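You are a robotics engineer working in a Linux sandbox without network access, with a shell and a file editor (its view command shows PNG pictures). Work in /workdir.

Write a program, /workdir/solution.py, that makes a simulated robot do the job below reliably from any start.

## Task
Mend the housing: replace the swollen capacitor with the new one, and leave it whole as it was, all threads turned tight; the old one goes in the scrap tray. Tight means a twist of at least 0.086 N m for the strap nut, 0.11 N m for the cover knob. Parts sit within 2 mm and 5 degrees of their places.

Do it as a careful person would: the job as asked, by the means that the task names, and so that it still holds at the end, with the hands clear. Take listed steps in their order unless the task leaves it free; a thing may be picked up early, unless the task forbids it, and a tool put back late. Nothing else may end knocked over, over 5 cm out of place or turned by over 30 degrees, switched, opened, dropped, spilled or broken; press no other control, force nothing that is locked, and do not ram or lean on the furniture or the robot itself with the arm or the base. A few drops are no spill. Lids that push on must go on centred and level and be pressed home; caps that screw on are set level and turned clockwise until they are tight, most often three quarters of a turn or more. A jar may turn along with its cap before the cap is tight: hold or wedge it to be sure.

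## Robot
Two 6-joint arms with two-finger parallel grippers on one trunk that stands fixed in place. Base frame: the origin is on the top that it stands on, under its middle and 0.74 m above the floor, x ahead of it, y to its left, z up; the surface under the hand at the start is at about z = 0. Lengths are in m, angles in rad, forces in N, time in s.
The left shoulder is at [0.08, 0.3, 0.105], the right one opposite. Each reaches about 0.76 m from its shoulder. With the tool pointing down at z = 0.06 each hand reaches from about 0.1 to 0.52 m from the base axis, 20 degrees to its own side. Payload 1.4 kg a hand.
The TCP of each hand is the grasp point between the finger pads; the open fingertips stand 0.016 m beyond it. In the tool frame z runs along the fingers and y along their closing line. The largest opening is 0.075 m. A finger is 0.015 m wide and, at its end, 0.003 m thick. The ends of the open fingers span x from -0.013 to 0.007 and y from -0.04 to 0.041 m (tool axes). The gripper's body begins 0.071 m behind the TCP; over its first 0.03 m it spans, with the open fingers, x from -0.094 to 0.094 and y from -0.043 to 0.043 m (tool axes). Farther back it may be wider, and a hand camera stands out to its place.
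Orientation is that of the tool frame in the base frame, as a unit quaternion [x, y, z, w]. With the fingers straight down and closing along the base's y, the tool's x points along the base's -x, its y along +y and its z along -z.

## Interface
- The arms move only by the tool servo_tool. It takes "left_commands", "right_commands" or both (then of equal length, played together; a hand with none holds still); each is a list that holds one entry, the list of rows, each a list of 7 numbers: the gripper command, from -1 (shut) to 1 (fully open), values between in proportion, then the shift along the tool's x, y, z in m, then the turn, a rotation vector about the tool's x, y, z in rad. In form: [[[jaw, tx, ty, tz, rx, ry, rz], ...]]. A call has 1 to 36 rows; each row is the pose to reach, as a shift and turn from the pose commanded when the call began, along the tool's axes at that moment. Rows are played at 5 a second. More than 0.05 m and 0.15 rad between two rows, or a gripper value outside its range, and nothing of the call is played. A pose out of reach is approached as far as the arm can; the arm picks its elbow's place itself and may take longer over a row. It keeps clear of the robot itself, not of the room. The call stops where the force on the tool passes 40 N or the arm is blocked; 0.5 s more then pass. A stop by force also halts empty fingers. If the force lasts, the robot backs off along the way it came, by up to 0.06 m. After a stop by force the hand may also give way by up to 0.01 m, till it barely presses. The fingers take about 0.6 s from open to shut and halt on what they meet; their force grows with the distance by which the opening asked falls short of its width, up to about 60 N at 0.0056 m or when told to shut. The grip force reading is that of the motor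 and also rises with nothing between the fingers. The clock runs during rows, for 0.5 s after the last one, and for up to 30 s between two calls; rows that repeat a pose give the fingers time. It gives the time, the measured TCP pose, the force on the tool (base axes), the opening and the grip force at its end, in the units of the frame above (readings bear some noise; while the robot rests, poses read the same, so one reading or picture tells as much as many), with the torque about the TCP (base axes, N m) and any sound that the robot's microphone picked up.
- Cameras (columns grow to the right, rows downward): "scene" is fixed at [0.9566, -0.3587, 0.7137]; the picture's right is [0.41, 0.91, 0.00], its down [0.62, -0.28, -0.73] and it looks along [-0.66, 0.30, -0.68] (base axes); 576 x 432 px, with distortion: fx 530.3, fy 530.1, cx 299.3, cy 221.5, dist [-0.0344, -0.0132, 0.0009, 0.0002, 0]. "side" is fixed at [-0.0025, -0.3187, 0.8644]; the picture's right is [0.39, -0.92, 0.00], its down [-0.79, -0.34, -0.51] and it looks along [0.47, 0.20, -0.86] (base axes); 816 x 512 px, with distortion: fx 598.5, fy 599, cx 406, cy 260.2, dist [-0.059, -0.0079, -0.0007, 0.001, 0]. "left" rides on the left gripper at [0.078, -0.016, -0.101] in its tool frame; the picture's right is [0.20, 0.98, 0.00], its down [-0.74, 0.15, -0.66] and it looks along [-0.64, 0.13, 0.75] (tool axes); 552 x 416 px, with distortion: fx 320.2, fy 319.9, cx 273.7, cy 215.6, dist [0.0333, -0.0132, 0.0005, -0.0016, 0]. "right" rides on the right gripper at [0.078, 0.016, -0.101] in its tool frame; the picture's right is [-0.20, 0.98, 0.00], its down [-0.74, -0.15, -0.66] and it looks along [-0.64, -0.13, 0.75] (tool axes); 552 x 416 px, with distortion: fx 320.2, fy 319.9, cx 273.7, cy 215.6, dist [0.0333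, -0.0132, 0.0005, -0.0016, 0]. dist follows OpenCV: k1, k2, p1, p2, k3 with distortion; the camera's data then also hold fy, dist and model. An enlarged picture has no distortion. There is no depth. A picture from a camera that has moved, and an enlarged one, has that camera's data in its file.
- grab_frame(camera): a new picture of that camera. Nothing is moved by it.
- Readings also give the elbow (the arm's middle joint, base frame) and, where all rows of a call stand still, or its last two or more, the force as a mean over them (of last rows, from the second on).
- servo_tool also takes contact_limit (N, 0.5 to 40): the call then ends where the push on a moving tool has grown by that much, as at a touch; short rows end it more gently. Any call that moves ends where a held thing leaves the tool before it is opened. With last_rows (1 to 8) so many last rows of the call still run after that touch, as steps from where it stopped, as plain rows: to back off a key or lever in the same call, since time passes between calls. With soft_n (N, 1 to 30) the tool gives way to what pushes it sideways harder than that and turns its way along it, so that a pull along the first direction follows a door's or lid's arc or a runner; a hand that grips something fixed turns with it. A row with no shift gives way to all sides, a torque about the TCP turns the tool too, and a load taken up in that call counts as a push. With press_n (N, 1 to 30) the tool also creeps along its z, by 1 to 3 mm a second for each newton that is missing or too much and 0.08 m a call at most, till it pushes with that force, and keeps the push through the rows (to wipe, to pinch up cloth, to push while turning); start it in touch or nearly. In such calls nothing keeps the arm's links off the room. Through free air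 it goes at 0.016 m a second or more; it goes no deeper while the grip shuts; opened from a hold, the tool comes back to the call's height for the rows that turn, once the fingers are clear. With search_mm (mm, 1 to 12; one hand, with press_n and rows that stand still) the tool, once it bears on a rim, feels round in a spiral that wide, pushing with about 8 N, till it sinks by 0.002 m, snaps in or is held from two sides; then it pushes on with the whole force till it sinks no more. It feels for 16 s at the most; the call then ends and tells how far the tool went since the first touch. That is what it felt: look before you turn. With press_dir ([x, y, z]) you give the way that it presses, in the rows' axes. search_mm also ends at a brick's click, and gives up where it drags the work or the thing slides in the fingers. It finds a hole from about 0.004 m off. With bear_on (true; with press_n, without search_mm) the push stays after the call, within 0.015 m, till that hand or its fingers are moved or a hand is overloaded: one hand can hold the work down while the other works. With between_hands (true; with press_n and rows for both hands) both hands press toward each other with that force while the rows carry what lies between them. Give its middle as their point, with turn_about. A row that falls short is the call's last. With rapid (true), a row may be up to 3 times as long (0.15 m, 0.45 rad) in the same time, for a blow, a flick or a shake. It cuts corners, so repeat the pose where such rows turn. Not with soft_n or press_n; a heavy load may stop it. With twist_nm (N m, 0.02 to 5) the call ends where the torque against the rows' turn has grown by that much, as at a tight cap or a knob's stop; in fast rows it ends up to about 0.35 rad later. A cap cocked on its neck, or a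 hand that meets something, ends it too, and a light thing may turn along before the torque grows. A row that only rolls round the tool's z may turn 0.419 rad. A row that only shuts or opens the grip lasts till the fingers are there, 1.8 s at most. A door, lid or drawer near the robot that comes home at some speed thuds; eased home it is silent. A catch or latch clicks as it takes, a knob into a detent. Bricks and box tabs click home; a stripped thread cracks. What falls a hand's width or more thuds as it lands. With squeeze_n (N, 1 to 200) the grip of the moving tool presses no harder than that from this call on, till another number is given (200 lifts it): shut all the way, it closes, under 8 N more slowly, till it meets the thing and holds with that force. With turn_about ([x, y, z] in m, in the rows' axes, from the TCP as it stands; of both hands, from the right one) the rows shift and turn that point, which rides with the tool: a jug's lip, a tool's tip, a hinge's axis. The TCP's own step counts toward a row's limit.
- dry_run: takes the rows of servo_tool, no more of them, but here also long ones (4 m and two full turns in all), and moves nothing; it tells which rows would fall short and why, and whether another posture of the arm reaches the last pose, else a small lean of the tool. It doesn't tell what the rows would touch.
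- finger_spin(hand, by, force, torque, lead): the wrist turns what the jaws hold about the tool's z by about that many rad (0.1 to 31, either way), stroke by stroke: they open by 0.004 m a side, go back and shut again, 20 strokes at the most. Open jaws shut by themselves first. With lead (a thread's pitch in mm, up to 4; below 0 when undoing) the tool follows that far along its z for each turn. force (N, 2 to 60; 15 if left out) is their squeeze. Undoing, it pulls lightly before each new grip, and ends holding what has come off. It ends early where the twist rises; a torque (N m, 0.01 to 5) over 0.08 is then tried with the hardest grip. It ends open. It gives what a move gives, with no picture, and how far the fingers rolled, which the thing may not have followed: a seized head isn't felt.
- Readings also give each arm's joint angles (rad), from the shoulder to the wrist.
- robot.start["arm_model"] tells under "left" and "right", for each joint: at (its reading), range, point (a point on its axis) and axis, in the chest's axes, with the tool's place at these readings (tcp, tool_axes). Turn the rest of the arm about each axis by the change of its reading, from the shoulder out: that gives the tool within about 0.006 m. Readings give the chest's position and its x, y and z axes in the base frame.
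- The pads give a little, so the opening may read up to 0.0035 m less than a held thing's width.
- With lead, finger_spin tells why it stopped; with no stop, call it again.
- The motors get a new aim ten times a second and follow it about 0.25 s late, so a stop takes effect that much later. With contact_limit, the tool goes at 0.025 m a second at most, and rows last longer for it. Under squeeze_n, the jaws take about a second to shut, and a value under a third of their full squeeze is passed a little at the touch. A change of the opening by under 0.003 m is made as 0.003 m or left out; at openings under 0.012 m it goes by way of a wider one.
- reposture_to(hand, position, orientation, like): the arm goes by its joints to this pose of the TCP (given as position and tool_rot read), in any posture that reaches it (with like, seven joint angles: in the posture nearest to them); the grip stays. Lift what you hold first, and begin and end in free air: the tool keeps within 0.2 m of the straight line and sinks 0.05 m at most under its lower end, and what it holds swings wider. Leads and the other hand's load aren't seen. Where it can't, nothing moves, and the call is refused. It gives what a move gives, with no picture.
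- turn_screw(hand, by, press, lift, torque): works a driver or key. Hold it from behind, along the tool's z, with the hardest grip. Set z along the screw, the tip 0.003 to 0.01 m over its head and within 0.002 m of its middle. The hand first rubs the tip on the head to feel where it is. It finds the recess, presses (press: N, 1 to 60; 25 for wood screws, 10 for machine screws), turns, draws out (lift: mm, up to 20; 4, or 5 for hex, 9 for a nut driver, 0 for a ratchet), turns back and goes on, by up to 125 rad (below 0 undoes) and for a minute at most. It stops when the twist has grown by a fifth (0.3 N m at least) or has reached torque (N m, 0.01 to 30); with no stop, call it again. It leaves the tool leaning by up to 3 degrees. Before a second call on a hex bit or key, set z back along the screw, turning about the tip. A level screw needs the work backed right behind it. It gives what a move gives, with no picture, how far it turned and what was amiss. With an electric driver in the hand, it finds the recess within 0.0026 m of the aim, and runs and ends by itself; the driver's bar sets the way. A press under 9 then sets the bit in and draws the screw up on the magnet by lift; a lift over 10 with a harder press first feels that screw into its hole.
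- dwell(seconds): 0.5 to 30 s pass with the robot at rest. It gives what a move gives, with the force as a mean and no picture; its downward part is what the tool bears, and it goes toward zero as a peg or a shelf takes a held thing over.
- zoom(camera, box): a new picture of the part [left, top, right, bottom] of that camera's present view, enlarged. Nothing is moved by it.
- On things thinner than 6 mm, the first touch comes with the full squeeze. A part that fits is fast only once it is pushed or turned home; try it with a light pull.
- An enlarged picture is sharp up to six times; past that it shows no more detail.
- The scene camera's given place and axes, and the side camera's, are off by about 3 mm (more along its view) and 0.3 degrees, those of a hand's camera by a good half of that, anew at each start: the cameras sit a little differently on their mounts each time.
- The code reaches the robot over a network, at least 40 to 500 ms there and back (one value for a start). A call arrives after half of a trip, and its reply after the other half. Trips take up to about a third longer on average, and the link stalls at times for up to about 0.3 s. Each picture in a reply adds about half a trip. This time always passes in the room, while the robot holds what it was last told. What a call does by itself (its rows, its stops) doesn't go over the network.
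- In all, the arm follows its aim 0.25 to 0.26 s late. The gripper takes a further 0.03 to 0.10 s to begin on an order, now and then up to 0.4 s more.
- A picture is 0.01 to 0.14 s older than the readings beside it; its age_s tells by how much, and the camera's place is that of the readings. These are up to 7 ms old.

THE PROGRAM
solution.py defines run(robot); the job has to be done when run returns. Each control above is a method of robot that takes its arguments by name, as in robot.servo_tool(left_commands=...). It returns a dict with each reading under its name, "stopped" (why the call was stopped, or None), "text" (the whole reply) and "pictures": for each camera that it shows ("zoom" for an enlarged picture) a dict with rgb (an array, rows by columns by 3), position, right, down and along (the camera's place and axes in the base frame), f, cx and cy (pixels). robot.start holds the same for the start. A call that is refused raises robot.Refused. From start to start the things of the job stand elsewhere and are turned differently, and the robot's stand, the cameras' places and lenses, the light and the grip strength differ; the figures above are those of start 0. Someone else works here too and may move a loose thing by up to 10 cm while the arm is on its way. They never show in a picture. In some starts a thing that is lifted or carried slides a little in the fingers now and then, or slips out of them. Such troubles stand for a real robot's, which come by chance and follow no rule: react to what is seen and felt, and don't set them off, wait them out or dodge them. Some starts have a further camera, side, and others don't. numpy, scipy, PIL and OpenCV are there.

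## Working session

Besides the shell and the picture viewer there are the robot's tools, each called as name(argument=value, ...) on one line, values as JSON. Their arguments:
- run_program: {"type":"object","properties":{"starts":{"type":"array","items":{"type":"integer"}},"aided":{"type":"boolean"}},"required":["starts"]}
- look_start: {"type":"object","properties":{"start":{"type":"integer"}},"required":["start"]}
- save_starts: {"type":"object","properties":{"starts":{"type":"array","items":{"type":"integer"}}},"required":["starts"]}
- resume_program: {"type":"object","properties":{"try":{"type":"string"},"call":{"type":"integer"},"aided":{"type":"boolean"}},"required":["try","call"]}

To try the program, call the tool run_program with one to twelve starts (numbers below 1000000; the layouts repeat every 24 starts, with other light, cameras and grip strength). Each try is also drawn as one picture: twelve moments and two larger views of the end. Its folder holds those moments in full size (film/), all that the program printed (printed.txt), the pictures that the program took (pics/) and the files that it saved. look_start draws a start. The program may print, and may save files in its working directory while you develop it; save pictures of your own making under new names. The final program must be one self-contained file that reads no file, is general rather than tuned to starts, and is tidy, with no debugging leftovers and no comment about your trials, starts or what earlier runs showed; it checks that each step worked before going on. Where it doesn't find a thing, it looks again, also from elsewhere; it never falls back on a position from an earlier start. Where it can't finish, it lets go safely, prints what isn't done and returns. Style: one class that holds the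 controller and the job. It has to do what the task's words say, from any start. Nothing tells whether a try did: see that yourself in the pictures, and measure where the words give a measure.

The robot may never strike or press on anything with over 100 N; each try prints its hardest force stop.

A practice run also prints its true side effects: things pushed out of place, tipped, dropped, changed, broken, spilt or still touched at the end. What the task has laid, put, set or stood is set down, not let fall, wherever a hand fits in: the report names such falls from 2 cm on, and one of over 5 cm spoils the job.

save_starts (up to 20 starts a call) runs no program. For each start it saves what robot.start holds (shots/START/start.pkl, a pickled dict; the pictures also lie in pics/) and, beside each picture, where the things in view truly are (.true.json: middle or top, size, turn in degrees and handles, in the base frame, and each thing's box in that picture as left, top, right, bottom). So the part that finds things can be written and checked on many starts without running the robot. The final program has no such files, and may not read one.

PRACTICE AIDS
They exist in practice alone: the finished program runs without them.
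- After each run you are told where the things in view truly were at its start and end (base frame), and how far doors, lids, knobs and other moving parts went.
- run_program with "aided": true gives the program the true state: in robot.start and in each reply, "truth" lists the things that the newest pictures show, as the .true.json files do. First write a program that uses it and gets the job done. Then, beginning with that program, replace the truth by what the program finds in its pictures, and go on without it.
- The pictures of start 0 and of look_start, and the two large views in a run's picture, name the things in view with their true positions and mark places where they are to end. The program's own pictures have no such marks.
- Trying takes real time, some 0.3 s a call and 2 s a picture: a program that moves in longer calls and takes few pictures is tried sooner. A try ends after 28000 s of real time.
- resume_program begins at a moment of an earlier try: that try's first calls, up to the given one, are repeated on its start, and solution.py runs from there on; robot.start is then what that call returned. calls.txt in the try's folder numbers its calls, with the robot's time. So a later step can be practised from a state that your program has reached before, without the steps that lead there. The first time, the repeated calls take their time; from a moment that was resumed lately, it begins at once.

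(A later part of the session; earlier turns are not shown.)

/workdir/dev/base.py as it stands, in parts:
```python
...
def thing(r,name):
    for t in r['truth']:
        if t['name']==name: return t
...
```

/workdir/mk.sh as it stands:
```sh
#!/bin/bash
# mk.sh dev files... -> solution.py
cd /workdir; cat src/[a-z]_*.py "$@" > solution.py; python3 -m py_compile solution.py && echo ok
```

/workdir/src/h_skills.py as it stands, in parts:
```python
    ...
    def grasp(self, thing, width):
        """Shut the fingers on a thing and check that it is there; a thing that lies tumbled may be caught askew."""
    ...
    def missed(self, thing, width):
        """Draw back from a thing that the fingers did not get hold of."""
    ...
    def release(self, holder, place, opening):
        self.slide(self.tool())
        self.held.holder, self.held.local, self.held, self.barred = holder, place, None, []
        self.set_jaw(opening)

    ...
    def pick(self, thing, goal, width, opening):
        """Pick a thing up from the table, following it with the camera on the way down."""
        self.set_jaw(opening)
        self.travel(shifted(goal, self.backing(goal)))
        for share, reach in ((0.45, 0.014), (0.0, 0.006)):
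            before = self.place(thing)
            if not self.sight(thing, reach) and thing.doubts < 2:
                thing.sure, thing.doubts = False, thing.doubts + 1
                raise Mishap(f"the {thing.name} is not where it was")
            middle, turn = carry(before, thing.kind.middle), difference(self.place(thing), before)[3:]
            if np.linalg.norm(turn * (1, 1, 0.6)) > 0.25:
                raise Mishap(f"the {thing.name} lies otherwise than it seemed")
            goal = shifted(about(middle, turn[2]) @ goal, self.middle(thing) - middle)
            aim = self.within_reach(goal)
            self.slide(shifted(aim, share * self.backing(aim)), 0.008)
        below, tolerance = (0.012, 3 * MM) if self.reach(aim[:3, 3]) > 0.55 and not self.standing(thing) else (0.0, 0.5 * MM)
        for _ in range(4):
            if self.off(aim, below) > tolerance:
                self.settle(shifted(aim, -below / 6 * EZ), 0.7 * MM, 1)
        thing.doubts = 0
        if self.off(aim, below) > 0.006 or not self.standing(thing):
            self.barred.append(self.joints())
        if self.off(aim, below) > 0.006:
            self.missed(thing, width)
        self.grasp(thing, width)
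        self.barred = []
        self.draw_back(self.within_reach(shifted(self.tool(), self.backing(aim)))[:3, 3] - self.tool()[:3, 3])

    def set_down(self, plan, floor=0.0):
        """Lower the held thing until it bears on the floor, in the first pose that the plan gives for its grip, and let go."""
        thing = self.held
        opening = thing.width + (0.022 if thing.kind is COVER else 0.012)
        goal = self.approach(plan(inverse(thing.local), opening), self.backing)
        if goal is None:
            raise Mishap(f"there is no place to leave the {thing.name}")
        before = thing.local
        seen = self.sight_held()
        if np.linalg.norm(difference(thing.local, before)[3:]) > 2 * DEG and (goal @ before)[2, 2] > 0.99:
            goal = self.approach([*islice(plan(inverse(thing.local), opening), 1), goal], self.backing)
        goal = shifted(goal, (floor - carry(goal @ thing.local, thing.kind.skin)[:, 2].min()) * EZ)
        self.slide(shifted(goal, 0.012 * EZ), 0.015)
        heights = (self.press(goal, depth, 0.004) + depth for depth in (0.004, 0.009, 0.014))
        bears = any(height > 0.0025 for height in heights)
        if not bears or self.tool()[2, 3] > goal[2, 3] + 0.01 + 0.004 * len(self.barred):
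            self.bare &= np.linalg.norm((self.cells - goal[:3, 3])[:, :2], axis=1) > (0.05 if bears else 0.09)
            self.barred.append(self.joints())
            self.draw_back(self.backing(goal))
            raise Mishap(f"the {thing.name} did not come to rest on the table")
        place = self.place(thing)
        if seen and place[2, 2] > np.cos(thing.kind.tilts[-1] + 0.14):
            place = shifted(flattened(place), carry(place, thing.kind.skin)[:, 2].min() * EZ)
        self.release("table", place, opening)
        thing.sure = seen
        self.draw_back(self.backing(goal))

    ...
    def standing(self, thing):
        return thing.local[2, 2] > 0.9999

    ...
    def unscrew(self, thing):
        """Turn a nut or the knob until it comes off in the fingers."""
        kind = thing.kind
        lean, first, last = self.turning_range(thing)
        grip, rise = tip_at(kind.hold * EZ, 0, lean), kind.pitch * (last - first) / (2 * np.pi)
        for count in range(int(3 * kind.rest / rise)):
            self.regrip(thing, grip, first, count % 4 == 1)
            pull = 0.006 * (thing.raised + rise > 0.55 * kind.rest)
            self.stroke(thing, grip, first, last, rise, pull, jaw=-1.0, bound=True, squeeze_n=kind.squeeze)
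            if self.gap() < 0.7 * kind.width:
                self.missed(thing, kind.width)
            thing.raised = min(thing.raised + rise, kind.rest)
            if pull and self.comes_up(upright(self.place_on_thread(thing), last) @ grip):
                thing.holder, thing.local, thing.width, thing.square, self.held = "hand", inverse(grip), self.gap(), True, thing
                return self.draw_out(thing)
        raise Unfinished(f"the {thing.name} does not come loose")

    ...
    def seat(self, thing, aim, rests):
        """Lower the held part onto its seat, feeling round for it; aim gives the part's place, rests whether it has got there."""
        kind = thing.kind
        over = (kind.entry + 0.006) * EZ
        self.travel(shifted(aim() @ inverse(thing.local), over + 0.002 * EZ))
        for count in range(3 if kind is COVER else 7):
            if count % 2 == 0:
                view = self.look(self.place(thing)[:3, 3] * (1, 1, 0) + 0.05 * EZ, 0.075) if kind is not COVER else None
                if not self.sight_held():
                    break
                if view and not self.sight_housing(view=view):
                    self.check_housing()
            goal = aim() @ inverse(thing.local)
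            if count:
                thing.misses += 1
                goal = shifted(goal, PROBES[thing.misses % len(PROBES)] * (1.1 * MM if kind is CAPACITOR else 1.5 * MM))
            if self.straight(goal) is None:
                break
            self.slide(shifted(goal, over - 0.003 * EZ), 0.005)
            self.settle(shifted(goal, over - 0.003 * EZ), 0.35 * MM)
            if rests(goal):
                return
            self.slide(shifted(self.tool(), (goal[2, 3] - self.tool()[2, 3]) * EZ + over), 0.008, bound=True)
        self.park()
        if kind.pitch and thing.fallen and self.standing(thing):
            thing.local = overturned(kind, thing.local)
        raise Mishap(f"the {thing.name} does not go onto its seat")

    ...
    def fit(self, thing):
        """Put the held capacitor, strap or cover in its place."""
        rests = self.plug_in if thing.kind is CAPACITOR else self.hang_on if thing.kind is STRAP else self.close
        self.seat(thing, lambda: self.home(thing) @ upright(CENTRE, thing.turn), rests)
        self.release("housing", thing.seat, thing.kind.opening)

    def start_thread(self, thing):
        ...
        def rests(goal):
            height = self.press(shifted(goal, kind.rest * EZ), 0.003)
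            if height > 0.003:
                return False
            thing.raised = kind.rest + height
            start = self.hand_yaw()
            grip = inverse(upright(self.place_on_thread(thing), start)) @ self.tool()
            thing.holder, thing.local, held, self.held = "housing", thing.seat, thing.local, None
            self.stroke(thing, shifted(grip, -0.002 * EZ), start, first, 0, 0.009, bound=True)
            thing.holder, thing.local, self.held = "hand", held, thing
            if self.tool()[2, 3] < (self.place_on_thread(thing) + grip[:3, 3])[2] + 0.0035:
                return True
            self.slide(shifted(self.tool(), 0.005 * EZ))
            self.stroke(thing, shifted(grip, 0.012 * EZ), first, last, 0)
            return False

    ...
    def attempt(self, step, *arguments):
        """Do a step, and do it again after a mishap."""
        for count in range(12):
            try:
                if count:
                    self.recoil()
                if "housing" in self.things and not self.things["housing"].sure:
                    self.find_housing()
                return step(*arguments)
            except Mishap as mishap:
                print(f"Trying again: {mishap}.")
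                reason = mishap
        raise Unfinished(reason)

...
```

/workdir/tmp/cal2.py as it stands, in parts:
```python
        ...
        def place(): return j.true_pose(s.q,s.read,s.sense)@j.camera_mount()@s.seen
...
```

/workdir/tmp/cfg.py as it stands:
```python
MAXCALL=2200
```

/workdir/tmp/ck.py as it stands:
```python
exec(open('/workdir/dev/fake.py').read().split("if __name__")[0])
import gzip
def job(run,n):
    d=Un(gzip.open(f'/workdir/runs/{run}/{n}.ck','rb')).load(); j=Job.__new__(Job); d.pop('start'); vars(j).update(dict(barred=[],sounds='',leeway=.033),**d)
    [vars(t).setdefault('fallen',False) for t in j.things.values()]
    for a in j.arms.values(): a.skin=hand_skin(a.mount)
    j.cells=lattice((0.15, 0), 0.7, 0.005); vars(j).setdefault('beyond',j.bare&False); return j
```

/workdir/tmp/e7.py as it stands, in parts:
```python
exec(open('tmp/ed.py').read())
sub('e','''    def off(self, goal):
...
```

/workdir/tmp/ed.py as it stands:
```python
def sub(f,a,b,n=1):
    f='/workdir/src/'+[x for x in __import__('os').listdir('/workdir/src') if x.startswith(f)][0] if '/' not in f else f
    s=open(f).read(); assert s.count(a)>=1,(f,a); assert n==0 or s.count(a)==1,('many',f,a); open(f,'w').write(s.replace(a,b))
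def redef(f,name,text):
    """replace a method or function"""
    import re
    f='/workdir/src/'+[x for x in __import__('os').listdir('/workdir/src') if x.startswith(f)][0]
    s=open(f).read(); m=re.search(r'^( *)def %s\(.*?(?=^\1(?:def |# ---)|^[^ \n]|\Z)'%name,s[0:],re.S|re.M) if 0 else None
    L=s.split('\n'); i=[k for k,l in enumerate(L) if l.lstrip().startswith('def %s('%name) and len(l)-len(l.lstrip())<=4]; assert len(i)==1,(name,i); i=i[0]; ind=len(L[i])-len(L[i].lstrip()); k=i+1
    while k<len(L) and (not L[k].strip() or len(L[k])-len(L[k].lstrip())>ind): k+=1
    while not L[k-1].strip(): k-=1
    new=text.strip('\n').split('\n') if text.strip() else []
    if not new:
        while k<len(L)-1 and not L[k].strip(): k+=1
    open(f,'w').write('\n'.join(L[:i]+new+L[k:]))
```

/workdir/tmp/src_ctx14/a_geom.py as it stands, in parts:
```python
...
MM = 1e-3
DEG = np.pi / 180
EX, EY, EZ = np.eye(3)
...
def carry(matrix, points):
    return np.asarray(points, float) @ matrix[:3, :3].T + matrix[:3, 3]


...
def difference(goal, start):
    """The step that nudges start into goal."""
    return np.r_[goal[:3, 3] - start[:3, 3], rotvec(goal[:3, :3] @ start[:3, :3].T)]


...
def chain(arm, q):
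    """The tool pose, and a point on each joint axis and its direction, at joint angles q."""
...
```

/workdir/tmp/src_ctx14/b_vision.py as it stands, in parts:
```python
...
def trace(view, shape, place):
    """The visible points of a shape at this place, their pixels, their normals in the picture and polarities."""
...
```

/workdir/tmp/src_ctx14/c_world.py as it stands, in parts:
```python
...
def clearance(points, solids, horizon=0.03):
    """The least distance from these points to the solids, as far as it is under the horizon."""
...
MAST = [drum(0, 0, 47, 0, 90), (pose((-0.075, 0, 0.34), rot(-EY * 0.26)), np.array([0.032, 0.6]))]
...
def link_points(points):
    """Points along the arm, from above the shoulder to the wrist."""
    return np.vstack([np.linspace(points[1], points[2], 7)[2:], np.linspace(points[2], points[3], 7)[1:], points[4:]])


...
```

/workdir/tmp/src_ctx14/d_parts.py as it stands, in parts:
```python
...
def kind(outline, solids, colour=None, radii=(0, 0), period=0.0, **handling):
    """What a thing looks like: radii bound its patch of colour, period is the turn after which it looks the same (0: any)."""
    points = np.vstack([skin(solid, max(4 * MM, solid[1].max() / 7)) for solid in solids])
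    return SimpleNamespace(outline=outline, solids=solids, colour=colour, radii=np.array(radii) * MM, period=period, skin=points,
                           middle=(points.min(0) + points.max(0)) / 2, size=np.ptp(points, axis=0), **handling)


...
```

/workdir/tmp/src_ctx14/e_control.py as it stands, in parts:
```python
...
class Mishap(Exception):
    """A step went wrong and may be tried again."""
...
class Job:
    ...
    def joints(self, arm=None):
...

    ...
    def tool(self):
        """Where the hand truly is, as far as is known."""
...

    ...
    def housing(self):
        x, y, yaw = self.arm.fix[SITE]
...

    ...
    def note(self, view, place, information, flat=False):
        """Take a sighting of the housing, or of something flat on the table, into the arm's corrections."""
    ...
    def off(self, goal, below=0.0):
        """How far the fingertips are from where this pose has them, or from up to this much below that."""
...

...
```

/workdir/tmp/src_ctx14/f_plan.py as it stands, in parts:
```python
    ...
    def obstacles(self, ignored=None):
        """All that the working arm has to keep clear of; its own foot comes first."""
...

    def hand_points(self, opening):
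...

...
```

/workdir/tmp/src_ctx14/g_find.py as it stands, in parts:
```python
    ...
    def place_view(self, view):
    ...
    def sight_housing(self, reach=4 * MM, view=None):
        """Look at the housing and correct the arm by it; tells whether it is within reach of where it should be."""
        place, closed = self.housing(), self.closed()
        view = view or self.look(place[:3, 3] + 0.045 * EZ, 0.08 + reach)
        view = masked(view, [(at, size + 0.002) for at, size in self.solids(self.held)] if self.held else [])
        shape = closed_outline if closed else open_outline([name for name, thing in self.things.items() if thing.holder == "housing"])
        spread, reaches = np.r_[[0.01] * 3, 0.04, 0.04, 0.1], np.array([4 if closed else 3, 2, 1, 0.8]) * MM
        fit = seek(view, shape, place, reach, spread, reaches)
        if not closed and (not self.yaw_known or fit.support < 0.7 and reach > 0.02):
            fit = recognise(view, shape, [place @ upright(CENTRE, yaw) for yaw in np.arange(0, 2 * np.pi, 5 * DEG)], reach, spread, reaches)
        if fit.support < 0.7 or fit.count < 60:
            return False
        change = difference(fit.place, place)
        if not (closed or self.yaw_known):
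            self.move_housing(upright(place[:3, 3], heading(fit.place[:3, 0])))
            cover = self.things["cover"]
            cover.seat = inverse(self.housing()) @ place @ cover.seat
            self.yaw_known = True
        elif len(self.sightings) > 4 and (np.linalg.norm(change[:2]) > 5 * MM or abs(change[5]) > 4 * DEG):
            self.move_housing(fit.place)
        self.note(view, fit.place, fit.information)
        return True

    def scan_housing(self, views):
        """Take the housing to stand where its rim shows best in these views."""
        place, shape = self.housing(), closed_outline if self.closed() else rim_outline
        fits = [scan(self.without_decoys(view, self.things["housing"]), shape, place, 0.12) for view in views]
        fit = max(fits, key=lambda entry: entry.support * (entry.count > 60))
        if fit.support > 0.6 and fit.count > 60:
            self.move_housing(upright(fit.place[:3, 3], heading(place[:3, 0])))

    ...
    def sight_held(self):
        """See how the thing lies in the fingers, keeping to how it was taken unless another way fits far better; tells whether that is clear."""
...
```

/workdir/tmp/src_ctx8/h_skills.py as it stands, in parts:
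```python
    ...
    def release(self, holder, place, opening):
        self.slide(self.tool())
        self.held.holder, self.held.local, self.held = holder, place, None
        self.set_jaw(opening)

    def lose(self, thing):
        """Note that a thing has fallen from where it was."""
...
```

```bash
cd /workdir; grep -n "LINK\|def link_points" -A0 src/*.py | head; sed -n '/^def link_points/,/^$/p;/^def hand_skin/,/^$/p;/^MAST/,/^$/p;/^def chain/,/^$/p' src/*.py; python3 - <<'E'
exec(open('/workdir/tmp/ck.py').read())
np.set_printoptions(precision=3,suppress=True,linewidth=170)
j=job('057_start140',5); q=np.array([1.471, -0.316, 2.656, 1.056, 2.487, 1.799]); T,P,A=chain(j.arm,q); print(P,T)
print(carry(T,j.arm.mount[:3,3]))
pts=carry(T,j.hand_points(.053)); 
for s in j.obstacles()[:2]+MAST: print(clearance(pts,[s]), clearance(link_points(P),[s]))
E
```

```text
src/c_world.py:66:LINK = 0.05  # radius of the arm's links
--
src/c_world.py:94:def link_points(points):
--
src/f_plan.py:23:        return [(pose(point), np.array([LINK])) for point in link_points(chain(arm, self.joints(arm))[1])]
--
src/f_plan.py:40:        return np.array([min(clearance(points, solids), clearance(link_points(joints), solids[2:], LINK + 0.03) - LINK), points[:, 2].min()])
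def chain(arm, q):
    """The tool pose, and a point on each joint axis and its direction, at joint angles q."""
    turn, shift, points, axes = np.eye(3), np.zeros(3), [], []
    for point, axis, angle in zip(arm.points, arm.axes, q - arm.at):
        points.append(turn @ point + shift)
        axes.append(turn @ axis)
        turn = turn @ rot(axis * angle)
        shift = points[-1] - turn @ point
    return pose(shift, turn) @ arm.tool, np.array(points), np.array(axes)

MAST = [drum(0, 0, 47, 0, 90), (pose((-0.075, 0, 0.34), rot(-EY * 0.26)), np.array([0.032, 0.6]))]
LINK = 0.05  # radius of the arm's links
FINGER = [(15.9, -6, 2.5), (-15.5, -32, 8), (-38, -55, 17), (-49, -96, 22), (-66, -96, 22)]  # z, back edge and thickness in mm

def hand_skin(mount):
    """Points on the hand in the tool frame, each with the way in which it moves as the fingers open."""
    depths, backs, thicknesses = np.array(FINGER[::-1]).T
    levels = np.r_[np.arange(15.9, -22, -3), np.arange(-26, -64, -6)]
    finger = np.vstack([skin(brick((7 + back) / 2, thick / 2, 7 - back, thick, z, z), (3.5 if z > -22 else 8) * MM)
                        for z, back, thick in zip(levels, np.interp(levels, depths, backs), np.interp(levels, depths, thicknesses))])
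    finger = np.unique(finger, axis=0)
    stalk = np.linspace((0, 0, -0.1), mount[:3, 3] - 0.012 * mount[:3, 2], 8)
    body = np.vstack([skin(brick(-44, 0, 104, 86, -90, -62), 14 * MM), skin(drum(-44, 0, 32, -150, -90), 20 * MM),
                      skin((mount @ pose((0, 0, -0.012)), np.full(3, 0.026)), 10 * MM), stalk + 0.008 * EZ])
    return np.vstack([np.c_[finger, np.ones(len(finger))], np.c_[finger * (1, -1, 1), -np.ones(len(finger))],
                      np.c_[body, np.zeros(len(body))]])

def link_points(points):
    """Points along the arm, from above the shoulder to the wrist."""
    return np.vstack([np.linspace(points[1], points[2], 7)[2:], np.linspace(points[2], points[3], 7)[1:], points[4:]])

[[0.06  0.3   0.064]
 [0.062 0.28  0.105]
 [0.054 0.362 0.356]
 [0.076 0.145 0.229]
 [0.077 0.126 0.147]
 [0.101 0.172 0.136]] [[-0.588 -0.235  0.774  0.176]
 [-0.083  0.969  0.231  0.199]
 [-0.805  0.071 -0.589  0.024]
 [ 0.     0.     0.     1.   ]]
[0.056 0.154 0.02 ]
0.03 0.03
0.019419043316068085 0.028851034947964843
0.03 0.03
0.03 0.03
```

```bash
cd /workdir; cat > tmp/e.py <<'E'
exec(open('tmp/ed.py').read())
sub('g','''        change = difference(fit.place, place)
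        if not (closed or self.yaw_known):''','''        if not (closed or self.yaw_known):''')
sub('g','''        elif len(self.sightings) > 4 and (np.linalg.norm(change[:2]) > 5 * MM or abs(change[5]) > 4 * DEG):''','''        elif len(self.sightings) > 4 and self.has_moved(view, fit):''')
sub('g','''    def scan_housing(self''','''    def has_moved(self, view, fit):
        """Whether a sighting puts the housing farther from its place than the arm's errors can explain."""
        change, fix = difference(fit.place, self.housing()), self.arm.fix.copy()
        self.note(view, fit.place, fit.information)
        self.arm.fix = fix
        self.place_view(view)
        return self.sightings.pop().misfit > 80 or np.linalg.norm(change[:2]) > 5 * MM or abs(change[5]) > 4 * DEG

    def scan_housing(self''')
sub('h','''        self.held.holder, self.held.local, self.held, self.barred = holder, place, None, []
''','''        self.held.holder, self.held.local, self.held = holder, place, None
        if place[2, 2] > 0.99:
            self.barred = []
''')
sub('h','''        thing.doubts = 0
        if self.off(aim, below) > 0.006 or not self.standing(thing):
            self.barred.append(self.joints())
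        if self.off(aim, below) > 0.006:
            self.missed(thing, width)
        self.grasp(thing, width)
        self.barred = []
''','''        thing.doubts, standing, blocked = 0, self.standing(thing), self.off(aim, below) > 0.006
        if blocked or not standing:
            self.barred.append(self.joints())
        if blocked:
            self.missed(thing, width)
        self.grasp(thing, width)
        self.barred = [] if standing else self.barred[:-1]
''')
sub('h','''        if goal is None:
            raise Mishap(f"there is no place to leave''','''        if goal is None:
            self.barred = []
            raise Mishap(f"there is no place to leave''')
sub('h','''        """Do a step, and do it again after a mishap."""
''','''        """Do a step, and do it again after a mishap."""
        self.barred = []
''')
sub('e','        self.barred = []\n','        self.barred = []  # postures in which taking or leaving a thing has just failed\n')
E
python3 tmp/e.py; cat tmp/r.sh
```

```text
# r.sh run step [last]: build for a resume
cd /workdir; echo "RESUME=('$1',$2); LAST=${3:-None}" > tmp/cfg.py; ./mk.sh dev/mix.py tmp/cfg.py $4; grep -m1 "STEP $2 " runs/$1/trace.txt
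```

```bash
cd /workdir; cat runs/04[0-8]*/trace.txt runs/057*/trace.txt | grep -A1 "rests$" | grep -v "^--" | python3 -c "
import sys,re,numpy as np
L=sys.stdin.read().split('\n'); o=[]
for a,b in zip(L,L[1:]):
    m=re.search(r'-> (\S+) off \[(.*?)\]',a)
    if m and 'stroke' in b:
        d=re.search(r'd\[(.*?)\]',b).group(1).split(); o.append((np.linalg.norm([float(x) for x in m.group(2).split()]),float(d[2])))
o=np.array(o); ok=o[:,1]<3.5; print(len(o),ok.sum(),np.percentile(o[ok,0],[50,90,100]).round(1),o[~ok].round(1).tolist())
"
```

```text
Traceback (most recent call last):
  File "<string>", line 7, in <module>
    d=re.search(r'd\[(.*?)\]',b).group(1).split(); o.append((np.linalg.norm([float(x) for x in m.group(2).split()]),float(d[2])))
      ^^^^^^^^^^^^^^^^^^^^^^^^^^^^^^^^
AttributeError: 'NoneType' object has no attribute 'group'
```

```bash
cd /workdir; cat runs/04[0-8]*/trace.txt runs/057*/trace.txt | grep -A1 "rests$" | grep -v "^--" | python3 -c "
import sys,re,numpy as np
L=sys.stdin.read().split('\n'); o=[]
for a,b in zip(L,L[1:]):
    m=re.search(r'-> (\S+) off \[(.*?)\]',a); d=re.search(r'd\[(.*?)\]',b)
    if m and 'stroke' in b and d:
        d=d.group(1).split(); o.append((np.linalg.norm([float(x) for x in m.group(2).split()]),float(d[2])))
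o=np.array(o); ok=o[:,1]<3.5; print(len(o),ok.sum(),np.percentile(o[ok,0],[50,90,100]).round(1),o[~ok].round(1).tolist())
"
```

```text
129 123 [0.8 1.7 2.6] [[0.2, 9.6], [0.5, 7.8], [1.1, 10.2], [2.2, 4.2], [1.2, 6.7], [2.2, 7.2]]
```

```bash
cd /workdir; cat > tmp/e.py <<'E'
exec(open('tmp/ed.py').read())
sub('h','''            if height > 0.003:
                return False
            thing.raised''','''            if height > 0.003 or np.linalg.norm((self.tool() - goal)[:2, 3]) > 0.004:
                return False
            thing.raised''')
sub('h','''        kind = thing.kind
        over = (kind.entry + 0.006) * EZ
''','''        kind, taken = thing.kind, thing.local
        over = (kind.entry + 0.006) * EZ
''')
sub('h','''                if not self.sight_held():
                    break
''','''                if not self.sight_held() or thing.local[:3, 2] @ taken[:3, 2] < np.cos(15 * DEG):
                    break
''')
E
python3 tmp/e.py; echo "MAXCALL=2200" > tmp/cfg.py; ./mk.sh dev/mix.py tmp/cfg.py; cat > tmp/b.sh <<'E'
cd /workdir; for d in runs/$1_start*; do echo "-- ${d#runs/} $(tail -1 $d/trace.txt) mis>60: $(grep -o "mis [0-9]*" $d/trace.txt | awk '$2>60{printf $2" "}') press: $(grep -c 'hang_on' $d/trace.txt)/$(grep -c 'plug_in' $d/trace.txt)/$(grep -c 'rests$' $d/trace.txt)/$(grep -c ' close$' $d/trace.txt) grasps $(grep -c ' grasp ' $d/trace.txt)"; grep -E '!!|DROP' $d/trace.txt | cut -c1-150; done
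E
bash tmp/b.sh 057
```

```text
ok
-- 057_start139 603 1085 == END mis>60: 68  press: 3/2/4/4 grasps 11
-- 057_start140 828 1377 == END mis>60:  press: 4/3/3/4 grasps 16
56 96 !! Mishap the fingers missed the new capacitor @ prepare>stand_up>pick>missed>missed
102 150 !! Mishap the fingers missed the new capacitor @ prepare>stand_up>pick>missed>missed
145 203 !! Mishap the fingers missed the new capacitor @ prepare>stand_up>pick>missed>missed
189 257 !! Mishap the fingers missed the new capacitor @ prepare>stand_up>pick>missed>missed
234 310 !! Mishap the fingers missed the new capacitor @ prepare>stand_up>pick>missed>missed
-- 057_start141 577 1064 == END mis>60:  press: 2/2/3/4 grasps 10
-- 057_start142 644 1170 == END mis>60:  press: 2/3/3/4 grasps 11
106 212 !! Mishap the knob slipped out of the fingers @ take_off>park>set_down>slide>play>play>command>command
271 539 !! Mishap the nut 2 slipped out of the fingers @ take_off>park>set_down>slide>play>play>command>command
-- 057_start143 766 1395 == END mis>60: 319 144 95 149 67 113 263 76 191 95 86  press: 4/2/7/4 grasps 14
435 768 !! Mishap a place is out of the arm's reach @ put_on>start_thread>seat>rests>stroke>stroke>follow>follow
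451 789 !! Mishap the nut 2 is not in its place @ put_on>tighten>missed>missed>sight_seated
-- 057_start144 560 1011 == END mis>60:  press: 2/4/3/4 grasps 10
-- 057_start145 660 1326 == END mis>60:  press: 2/3/3/4 grasps 11
358 725 !! Mishap the strap is not where it was @ put_on>fetch>pick
-- 057_start146 606 1200 == END mis>60:  press: 2/2/7/4 grasps 11
-- 057_start147 716 1222 == END mis>60:  press: 2/2/3/4 grasps 12
145 243 !! Mishap the cover slipped out of the fingers @ take_off>park>set_down>approach>play>play>command>command
-- 057_start148 631 1147 == END mis>60:  press: 2/2/3/4 grasps 11
-- 057_start149 615 1099 == END mis>60: 72  press: 2/2/3/4 grasps 11
-- 057_start150 643 1128 == END mis>60:  press: 2/2/3/4 grasps 11
```

run_program(starts=[140,143,151,152,153,154,157,158,159,160,161,162], aided=true)

```text
start 140: the program ran to its end; ended at 1237 s after 715 calls; force stops 0; side effects: none; picture: runs/058_start140/film.png
truly, at the start (base frame, m): brown switch housing middle [0.217, 0.06, 0.049], turned 150.0 degrees; housing cover middle [0.217, 0.06, 0.052], turned 150.0 degrees; new capacitor middle [-0.133, 0.098, 0.021], turned -120.0 degrees; cover knob middle [0.217, 0.06, 0.097], turned 150.0 degrees; scrap top [0.237, -0.227, 0.004], turned 152.0 degrees; scrap tray middle [0.237, -0.227, 0.015], turned 152.0 degrees
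truly, at the end (base frame, m): brown switch housing middle [0.217, 0.061, 0.049], turned 150.0 degrees; capacitor strap middle [0.232, 0.088, 0.062], turned 150.0 degrees; housing cover middle [0.217, 0.061, 0.052], turned 148.0 degrees; new capacitor middle [0.233, 0.088, 0.037], turned -30.0 degrees; strap nut middle [0.259, 0.072, 0.064], turned 25.0 degrees; strap nut middle [0.205, 0.103, 0.064], turned 144.0 degrees; cover knob middle [0.217, 0.061, 0.097], turned -114.0 degrees; swollen capacitor middle [0.236, -0.232, 0.014], turned -161.0 degrees; scrap top [0.237, -0.227, 0.004], turned 152.0 degrees; spares board middle [-0.106, 0.134, 0.01], turned 120.0 degrees; scrap tray middle [0.237, -0.227, 0.015], turned 152.0 degrees; switch housing leaflet middle [-0.179, -0.063, 0.133], turned 135.0 degrees
Trying again: the fingers missed the new capacitor.
Trying again: a move was cut short: stopped in row 1 (left hand): the held thing left the tool; the commanded pose is now the measured one.
Trying again: the new capacitor is not where it was.
Trying again: the new capacitor lies otherwise than it seemed.
The capacitor is replaced and the housing is closed and tight.

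start 143: the program ran to its end; ended at 1186 s after 629 calls; force stops 0; side effects: none; picture: runs/058_start143/film.png
truly, at the start (base frame, m): brown switch housing middle [0.347, -0.234, 0.049], turned -7.0 degrees; housing cover middle [0.347, -0.234, 0.052], turned -7.0 degrees; new capacitor middle [0.709, -0.121, 0.023], turned 47.0 degrees; cover knob middle [0.347, -0.234, 0.097], turned -7.0 degrees; scrap top [0.18, -0.122, 0.004], turned -5.0 degrees; switch housing leaflet middle [0.334, 0.139, 0.133], turned 8.0 degrees; scrap tray middle [0.18, -0.122, 0.015], turned -5.0 degrees; spares board middle [0.676, -0.11, 0.01], turned 26.0 degrees
truly, at the end (base frame, m): brown switch housing middle [0.345, -0.235, 0.049], turned -8.0 degrees; housing cover middle [0.346, -0.235, 0.052], turned -11.0 degrees; new capacitor middle [0.341, -0.266, 0.037], turned -8.0 degrees; cover knob middle [0.345, -0.235, 0.097], turned 81.0 degrees; swollen capacitor middle [0.176, -0.123, 0.023], turned -34.0 degrees; scrap top [0.18, -0.122, 0.004], turned -5.0 degrees; switch housing leaflet middle [0.334, 0.139, 0.133], turned 8.0 degrees; scrap tray middle [0.18, -0.122, 0.015], turned -5.0 degrees; spares board middle [0.658, -0.113, 0.01], turned 25.0 degrees
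The capacitor is replaced and the housing is closed and tight.

start 151: the program ran to its end; ended at 1187 s after 646 calls; force stops 0; side effects: none; picture: runs/058_start151/film.png
truly, at the start (base frame, m): brown switch housing middle [0.4, -0.245, 0.049], turned 16.0 degrees; housing cover middle [0.4, -0.245, 0.052], turned 16.0 degrees; new capacitor middle [0.653, 0.001, 0.015], turned 68.0 degrees; cover knob middle [0.4, -0.245, 0.097], turned 16.0 degrees; scrap top [0.19, -0.117, 0.004], turned -13.0 degrees; switch housing leaflet middle [0.341, 0.111, 0.133], turned 4.0 degrees; scrap tray middle [0.19, -0.117, 0.015], turned -13.0 degrees; spares board middle [0.67, -0.089, 0.01], turned -16.0 degrees
truly, at the end (base frame, m): brown switch housing middle [0.4, -0.246, 0.049], turned 16.0 degrees; housing cover middle [0.401, -0.246, 0.052], turned 17.0 degrees; new capacitor middle [0.409, -0.275, 0.037], turned 16.0 degrees; cover knob middle [0.4, -0.246, 0.097], turned 156.0 degrees; scrap top [0.19, -0.117, 0.004], turned -13.0 degrees; switch housing leaflet middle [0.341, 0.111, 0.133], turned 4.0 degrees; scrap tray middle [0.19, -0.117, 0.015], turned -13.0 degrees
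Trying again: the new capacitor slipped out of the fingers.
Trying again: the knob slipped out of the fingers.
The capacitor is replaced and the housing is closed and tight.

start 152: the program ran to its end; ended at 1115 s after 593 calls; force stops 0; side effects: none; picture: runs/058_start152/film.png
truly, at the start (base frame, m): brown switch housing middle [0.205, 0.049, 0.049], turned 166.0 degrees; housing cover middle [0.205, 0.049, 0.052], turned 166.0 degrees; new capacitor middle [-0.107, 0.168, 0.023], turned 86.0 degrees; cover knob middle [0.205, 0.049, 0.097], turned 166.0 degrees; scrap top [0.261, -0.209, 0.004], turned 122.0 degrees; scrap tray middle [0.261, -0.209, 0.015], turned 122.0 degrees; rotor ring middle [0.216, -0.386, -0.19], turned 135.0 degrees; motor cover board middle [0.134, -0.304, -0.198], turned 135.0 degrees
truly, at the end (base frame, m): brown switch housing middle [0.205, 0.05, 0.049], turned 167.0 degrees; capacitor strap middle [0.212, 0.08, 0.062], turned 167.0 degrees; housing cover middle [0.206, 0.049, 0.052], turned 168.0 degrees; new capacitor middle [0.212, 0.08, 0.037], turned 167.0 degrees; strap nut middle [0.242, 0.073, 0.064], turned 155.0 degrees; strap nut middle [0.182, 0.087, 0.064], turned -3.0 degrees; cover knob middle [0.205, 0.05, 0.097], turned -67.0 degrees; swollen capacitor middle [0.251, -0.188, 0.014], turned -159.0 degrees; scrap top [0.261, -0.209, 0.004], turned 122.0 degrees; scrap tray middle [0.261, -0.209, 0.015], turned 122.0 degrees; spares board middle [-0.139, 0.166, 0.01], turned 110.0 degrees; switch housing leaflet middle [-0.184, -0.096, 0.133], turned 140.0 degrees
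Trying again: the fingers missed the new capacitor.
The capacitor is replaced and the housing is closed and tight.

start 153: the program ran to its end; ended at 1102 s after 605 calls; force stops 0; side effects: none; picture: runs/058_start153/film.png
truly, at the start (base frame, m): brown switch housing middle [0.336, 0.225, 0.049], turned 160.0 degrees; housing cover middle [0.336, 0.225, 0.052], turned 160.0 degrees; new capacitor middle [0.139, 0.101, 0.021], turned 104.0 degrees; cover knob middle [0.336, 0.225, 0.097], turned 160.0 degrees; scrap top [0.649, 0.079, 0.004], turned 167.0 degrees; switch housing leaflet middle [0.488, -0.138, 0.133], turned 174.0 degrees; scrap tray middle [0.649, 0.079, 0.015], turned 167.0 degrees; spares board middle [0.143, 0.064, 0.01], turned -165.0 degrees
truly, at the end (base frame, m): brown switch housing middle [0.335, 0.225, 0.049], turned 161.0 degrees; capacitor strap middle [0.345, 0.255, 0.062], turned 160.0 degrees; housing cover middle [0.335, 0.225, 0.052], turned 160.0 degrees; new capacitor middle [0.346, 0.254, 0.037], turned -19.0 degrees; strap nut middle [0.375, 0.244, 0.064], turned -130.0 degrees; cover knob middle [0.335, 0.225, 0.097], turned -66.0 degrees; swollen capacitor middle [0.65, 0.081, 0.014], turned -110.0 degrees; scrap top [0.649, 0.079, 0.004], turned 167.0 degrees; switch housing leaflet middle [0.488, -0.138, 0.133], turned 174.0 degrees; spares board middle [0.143, 0.064, 0.01], turned -165.0 degrees; scrap tray middle [0.649, 0.079, 0.015], turned 167.0 degrees
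Trying again: the strap lies otherwise than it seemed.
Trying again: the strap is not where it was.
The capacitor is replaced and the housing is closed and tight.

start 154: the program ran to its end; ended at 1536 s after 784 calls; force stops 0; side effects: none; picture: runs/058_start154/film.png
truly, at the start (base frame, m): brown switch housing middle [0.39, 0.241, 0.049], turned 148.0 degrees; housing cover middle [0.39, 0.241, 0.052], turned 148.0 degrees; new capacitor middle [0.058, 0.106, 0.016], turned 142.0 degrees; cover knob middle [0.39, 0.241, 0.097], turned 148.0 degrees; scrap top [0.637, 0.119, 0.004], turned 158.0 degrees; switch housing leaflet middle [0.465, -0.137, 0.133], turned -173.0 degrees; scrap tray middle [0.637, 0.119, 0.015], turned 158.0 degrees; spares board middle [0.136, 0.074, 0.01], turned -176.0 degrees
truly, at the end (base frame, m): brown switch housing middle [0.387, 0.242, 0.049], turned 151.0 degrees; housing cover middle [0.387, 0.241, 0.052], turned 149.0 degrees; new capacitor middle [0.403, 0.268, 0.037], turned -29.0 degrees; strap nut middle [0.43, 0.253, 0.064], turned -140.0 degrees; strap nut middle [0.376, 0.284, 0.064], turned -147.0 degrees; cover knob middle [0.387, 0.242, 0.097], turned -51.0 degrees; swollen capacitor middle [0.636, 0.126, 0.014], turned -107.0 degrees; scrap top [0.637, 0.119, 0.004], turned 158.0 degrees; switch housing leaflet middle [0.465, -0.137, 0.133], turned -173.0 degrees; spares board middle [0.136, 0.074, 0.01], turned -176.0 degrees; scrap tray middle [0.637, 0.119, 0.015], turned 158.0 degrees
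The capacitor is replaced and the housing is closed and tight.

start 157: the program ran to its end; ended at 1375 s after 689 calls; force stops 0; side effects: none; picture: runs/058_start157/film.png
truly, at the start (base frame, m): brown switch housing middle [0.308, 0.154, 0.049], turned -159.0 degrees; housing cover middle [0.308, 0.154, 0.052], turned -159.0 degrees; new capacitor middle [0.195, 0.159, 0.016], turned -117.0 degrees; cover knob middle [0.308, 0.154, 0.097], turned -159.0 degrees; scrap top [0.693, 0.075, 0.004], turned 180.0 degrees; switch housing leaflet middle [0.392, -0.115, 0.133], turned 174.0 degrees; spares board middle [0.121, 0.087, 0.01], turned 178.0 degrees; scrap tray middle [0.693, 0.075, 0.015], turned 180.0 degrees
truly, at the end (base frame, m): brown switch housing middle [0.308, 0.154, 0.049], turned -159.0 degrees; housing cover middle [0.308, 0.154, 0.052], turned -159.0 degrees; new capacitor middle [0.297, 0.183, 0.037], turned 21.0 degrees; strap nut middle [0.325, 0.194, 0.064], turned 98.0 degrees; strap nut middle [0.268, 0.172, 0.064], turned -172.0 degrees; cover knob middle [0.308, 0.154, 0.097], turned -17.0 degrees; swollen capacitor middle [0.704, 0.067, 0.014], turned -112.0 degrees; scrap top [0.693, 0.075, 0.004], turned 180.0 degrees; switch housing leaflet middle [0.392, -0.115, 0.133], turned 174.0 degrees; spares board middle [0.121, 0.087, 0.01], turned 178.0 degrees
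Trying again: the fingers missed the new capacitor.
Trying again: the new capacitor lies otherwise than it seemed.
Trying again: the fingers missed the new capacitor.
Trying again: the new capacitor lies otherwise than it seemed.
Trying again: the new capacitor lies otherwise than it seemed.
The capacitor is replaced and the housing is closed and tight.

start 158: the program ran to its end; ended at 1105 s after 600 calls; force stops 0; side effects: none; picture: runs/058_start158/film.png
truly, at the start (base frame, m): brown switch housing middle [0.375, 0.12, 0.049], turned -108.0 degrees; housing cover middle [0.375, 0.12, 0.052], turned -108.0 degrees; new capacitor middle [0.113, -0.002, 0.014], turned -173.0 degrees; cover knob middle [0.375, 0.12, 0.097], turned -108.0 degrees; scrap top [0.663, 0.097, 0.004], turned -159.0 degrees; switch housing leaflet middle [0.508, -0.113, 0.133], turned 178.0 degrees; scrap tray middle [0.663, 0.097, 0.015], turned -159.0 degrees; spares board middle [0.131, 0.077, 0.01], turned -175.0 degrees
truly, at the end (base frame, m): brown switch housing middle [0.374, 0.12, 0.049], turned -108.0 degrees; housing cover middle [0.374, 0.12, 0.052], turned -105.0 degrees; new capacitor middle [0.345, 0.13, 0.037], turned 72.0 degrees; strap nut middle [0.355, 0.159, 0.064], turned 27.0 degrees; cover knob middle [0.374, 0.12, 0.097], turned 2.0 degrees; swollen capacitor middle [0.673, 0.089, 0.014], turned -108.0 degrees; scrap top [0.663, 0.097, 0.004], turned -159.0 degrees; switch housing leaflet middle [0.508, -0.113, 0.133], turned 178.0 degrees; spares board middle [0.131, 0.077, 0.01], turned -175.0 degrees; scrap tray middle [0.663, 0.097, 0.015], turned -159.0 degrees
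The capacitor is replaced and the housing is closed and tight.

start 159: the program ran to its end; ended at 1132 s after 476 calls; force stops 0; side effects: none; picture: runs/058_start159/film.png
truly, at the start (base frame, m): brown switch housing middle [0.354, 0.233, 0.049], turned 163.0 degrees; housing cover middle [0.354, 0.233, 0.052], turned 163.0 degrees; new capacitor middle [0.186, 0.133, 0.021], turned -84.0 degrees; cover knob middle [0.354, 0.233, 0.097], turned 163.0 degrees; scrap top [0.648, 0.092, 0.004], turned 169.0 degrees; switch housing leaflet middle [0.386, -0.114, 0.133], turned -179.0 degrees; scrap tray middle [0.648, 0.092, 0.015], turned 169.0 degrees; spares board middle [0.14, 0.086, 0.01], turned -180.0 degrees
truly, at the end (base frame, m): brown switch housing middle [0.354, 0.234, 0.049], turned 163.0 degrees; capacitor strap middle [0.363, 0.262, 0.062], turned 163.0 degrees; housing cover middle [0.29, 0.084, 0.036], turned 133.0 degrees; new capacitor middle [0.363, 0.263, 0.037], turned 163.0 degrees; strap nut middle [0.269, 0.304, 0.006], turned 174.0 degrees; strap nut middle [0.333, 0.272, 0.064], turned 164.0 degrees; cover knob middle [0.233, 0.191, 0.009], turned 167.0 degrees; swollen capacitor middle [0.661, 0.088, 0.014], turned -109.0 degrees; scrap top [0.648, 0.092, 0.004], turned 169.0 degrees; switch housing leaflet middle [0.386, -0.114, 0.133], turned -179.0 degrees; spares board middle [0.14, 0.086, 0.01], turned -180.0 degrees; scrap tray middle [0.648, 0.092, 0.015], turned 169.0 degrees
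Trying again: the nut 1 is not where it was.
Trying again: the nut 1 lies where the hand cannot take it.
Trying again: the nut 1 lies where the hand cannot take it.
Trying again: the nut 1 lies where the hand cannot take it.
Trying again: the nut 1 lies where the hand cannot take it.
Trying again: the nut 1 lies where the hand cannot take it.
Trying again: the nut 1 lies where the hand cannot take it.
Trying again: the nut 1 lies where the hand cannot take it.
Trying again: the nut 1 lies where the hand cannot take it.
Trying again: the nut 1 lies where the hand cannot take it.
Trying again: the nut 1 lies where the hand cannot take it.
Trying again: the nut 1 lies where the hand cannot take it.
Stopped: the nut 1 lies where the hand cannot take it. Not done: fit the nut 1; fit the cover; fit the knob; clear the hands.

start 160: the program ran to its end; ended at 1480 s after 780 calls; force stops 0; side effects: none; picture: runs/058_start160/film.png
truly, at the start (base frame, m): brown switch housing middle [0.376, -0.137, 0.049], turned -17.0 degrees; housing cover middle [0.376, -0.137, 0.052], turned -17.0 degrees; new capacitor middle [0.67, -0.077, 0.021], turned 40.0 degrees; cover knob middle [0.376, -0.137, 0.097], turned -17.0 degrees; scrap top [0.13, -0.075, 0.004], turned -9.0 degrees; switch housing leaflet middle [0.406, 0.135, 0.133], turned 8.0 degrees; scrap tray middle [0.13, -0.075, 0.015], turned -9.0 degrees; spares board middle [0.692, -0.102, 0.01], turned 36.0 degrees
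truly, at the end (base frame, m): brown switch housing middle [0.376, -0.137, 0.049], turned -18.0 degrees; housing cover middle [0.376, -0.137, 0.052], turned -18.0 degrees; new capacitor middle [0.366, -0.167, 0.037], turned -18.0 degrees; cover knob middle [0.376, -0.137, 0.097], turned -3.0 degrees; swollen capacitor middle [0.127, -0.079, 0.023], turned -16.0 degrees; scrap top [0.13, -0.075, 0.004], turned -9.0 degrees; switch housing leaflet middle [0.406, 0.135, 0.133], turned 8.0 degrees; scrap tray middle [0.13, -0.075, 0.015], turned -9.0 degrees
Trying again: the new capacitor is not where it was.
Trying again: the new capacitor does not go onto its seat.
Trying again: the new capacitor lies otherwise than it seemed.
Trying again: the nut 1 does not go onto its seat.
The capacitor is replaced and the housing is closed and tight.

start 161: the program ran to its end; ended at 1406 s after 729 calls; force stops 0; side effects: none; picture: runs/058_start161/film.png
truly, at the start (base frame, m): brown switch housing middle [0.378, -0.184, 0.049], turned 69.0 degrees; housing cover middle [0.378, -0.184, 0.052], turned 69.0 degrees; new capacitor middle [0.696, -0.151, 0.013], turned -2.0 degrees; cover knob middle [0.378, -0.184, 0.097], turned 69.0 degrees; scrap top [0.145, -0.111, 0.004], turned 4.0 degrees; switch housing leaflet middle [0.461, 0.14, 0.133], turned -11.0 degrees; scrap tray middle [0.145, -0.111, 0.015], turned 4.0 degrees; spares board middle [0.705, -0.075, 0.01], turned 0.0 degrees
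truly, at the end (base frame, m): brown switch housing middle [0.379, -0.184, 0.049], turned 69.0 degrees; capacitor strap middle [0.407, -0.195, 0.062], turned 69.0 degrees; housing cover middle [0.378, -0.184, 0.052], turned 69.0 degrees; new capacitor middle [0.408, -0.194, 0.037], turned 69.0 degrees; strap nut middle [0.397, -0.224, 0.064], turned 53.0 degrees; strap nut middle [0.418, -0.165, 0.064], turned 95.0 degrees; cover knob middle [0.379, -0.184, 0.097], turned -168.0 degrees; swollen capacitor middle [0.142, -0.116, 0.023], turned 157.0 degrees; scrap top [0.145, -0.111, 0.004], turned 4.0 degrees; switch housing leaflet middle [0.461, 0.14, 0.133], turned -11.0 degrees; scrap tray middle [0.145, -0.111, 0.015], turned 4.0 degrees
Trying again: the fingers missed the new capacitor.
Trying again: the new capacitor is not where it was.
Trying again: the new capacitor is not where it was.
Trying again: the new capacitor lies otherwise than it seemed.
Trying again: the fingers missed the new capacitor.
The capacitor is replaced and the housing is closed and tight.

start 162: the program ran to its end; ended at 1131 s after 569 calls; force stops 0; side effects: none; picture: runs/058_start162/film.png
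truly, at the start (base frame, m): brown switch housing middle [0.365, -0.094, 0.049], turned -37.0 degrees; housing cover middle [0.365, -0.094, 0.052], turned -37.0 degrees; new capacitor middle [0.678, -0.113, 0.021], turned -176.0 degrees; cover knob middle [0.365, -0.094, 0.097], turned -37.0 degrees; scrap top [0.154, -0.111, 0.004], turned -13.0 degrees; switch housing leaflet middle [0.45, 0.132, 0.133], turned -4.0 degrees; spares board middle [0.616, -0.086, 0.01], turned 19.0 degrees; scrap tray middle [0.154, -0.111, 0.015], turned -13.0 degrees
truly, at the end (base frame, m): brown switch housing middle [0.365, -0.094, 0.049], turned -37.0 degrees; housing cover middle [0.365, -0.094, 0.052], turned -34.0 degrees; new capacitor middle [0.347, -0.119, 0.037], turned 143.0 degrees; cover knob middle [0.365, -0.094, 0.097], turned 12.0 degrees; swollen capacitor middle [0.152, -0.116, 0.023], turned -25.0 degrees; scrap top [0.154, -0.111, 0.004], turned -13.0 degrees; switch housing leaflet middle [0.45, 0.132, 0.133], turned -4.0 degrees; scrap tray middle [0.154, -0.111, 0.015], turned -13.0 degrees; spares board middle [0.616, -0.086, 0.01], turned 19.0 degrees
The capacitor is replaced and the housing is closed and tight.
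```

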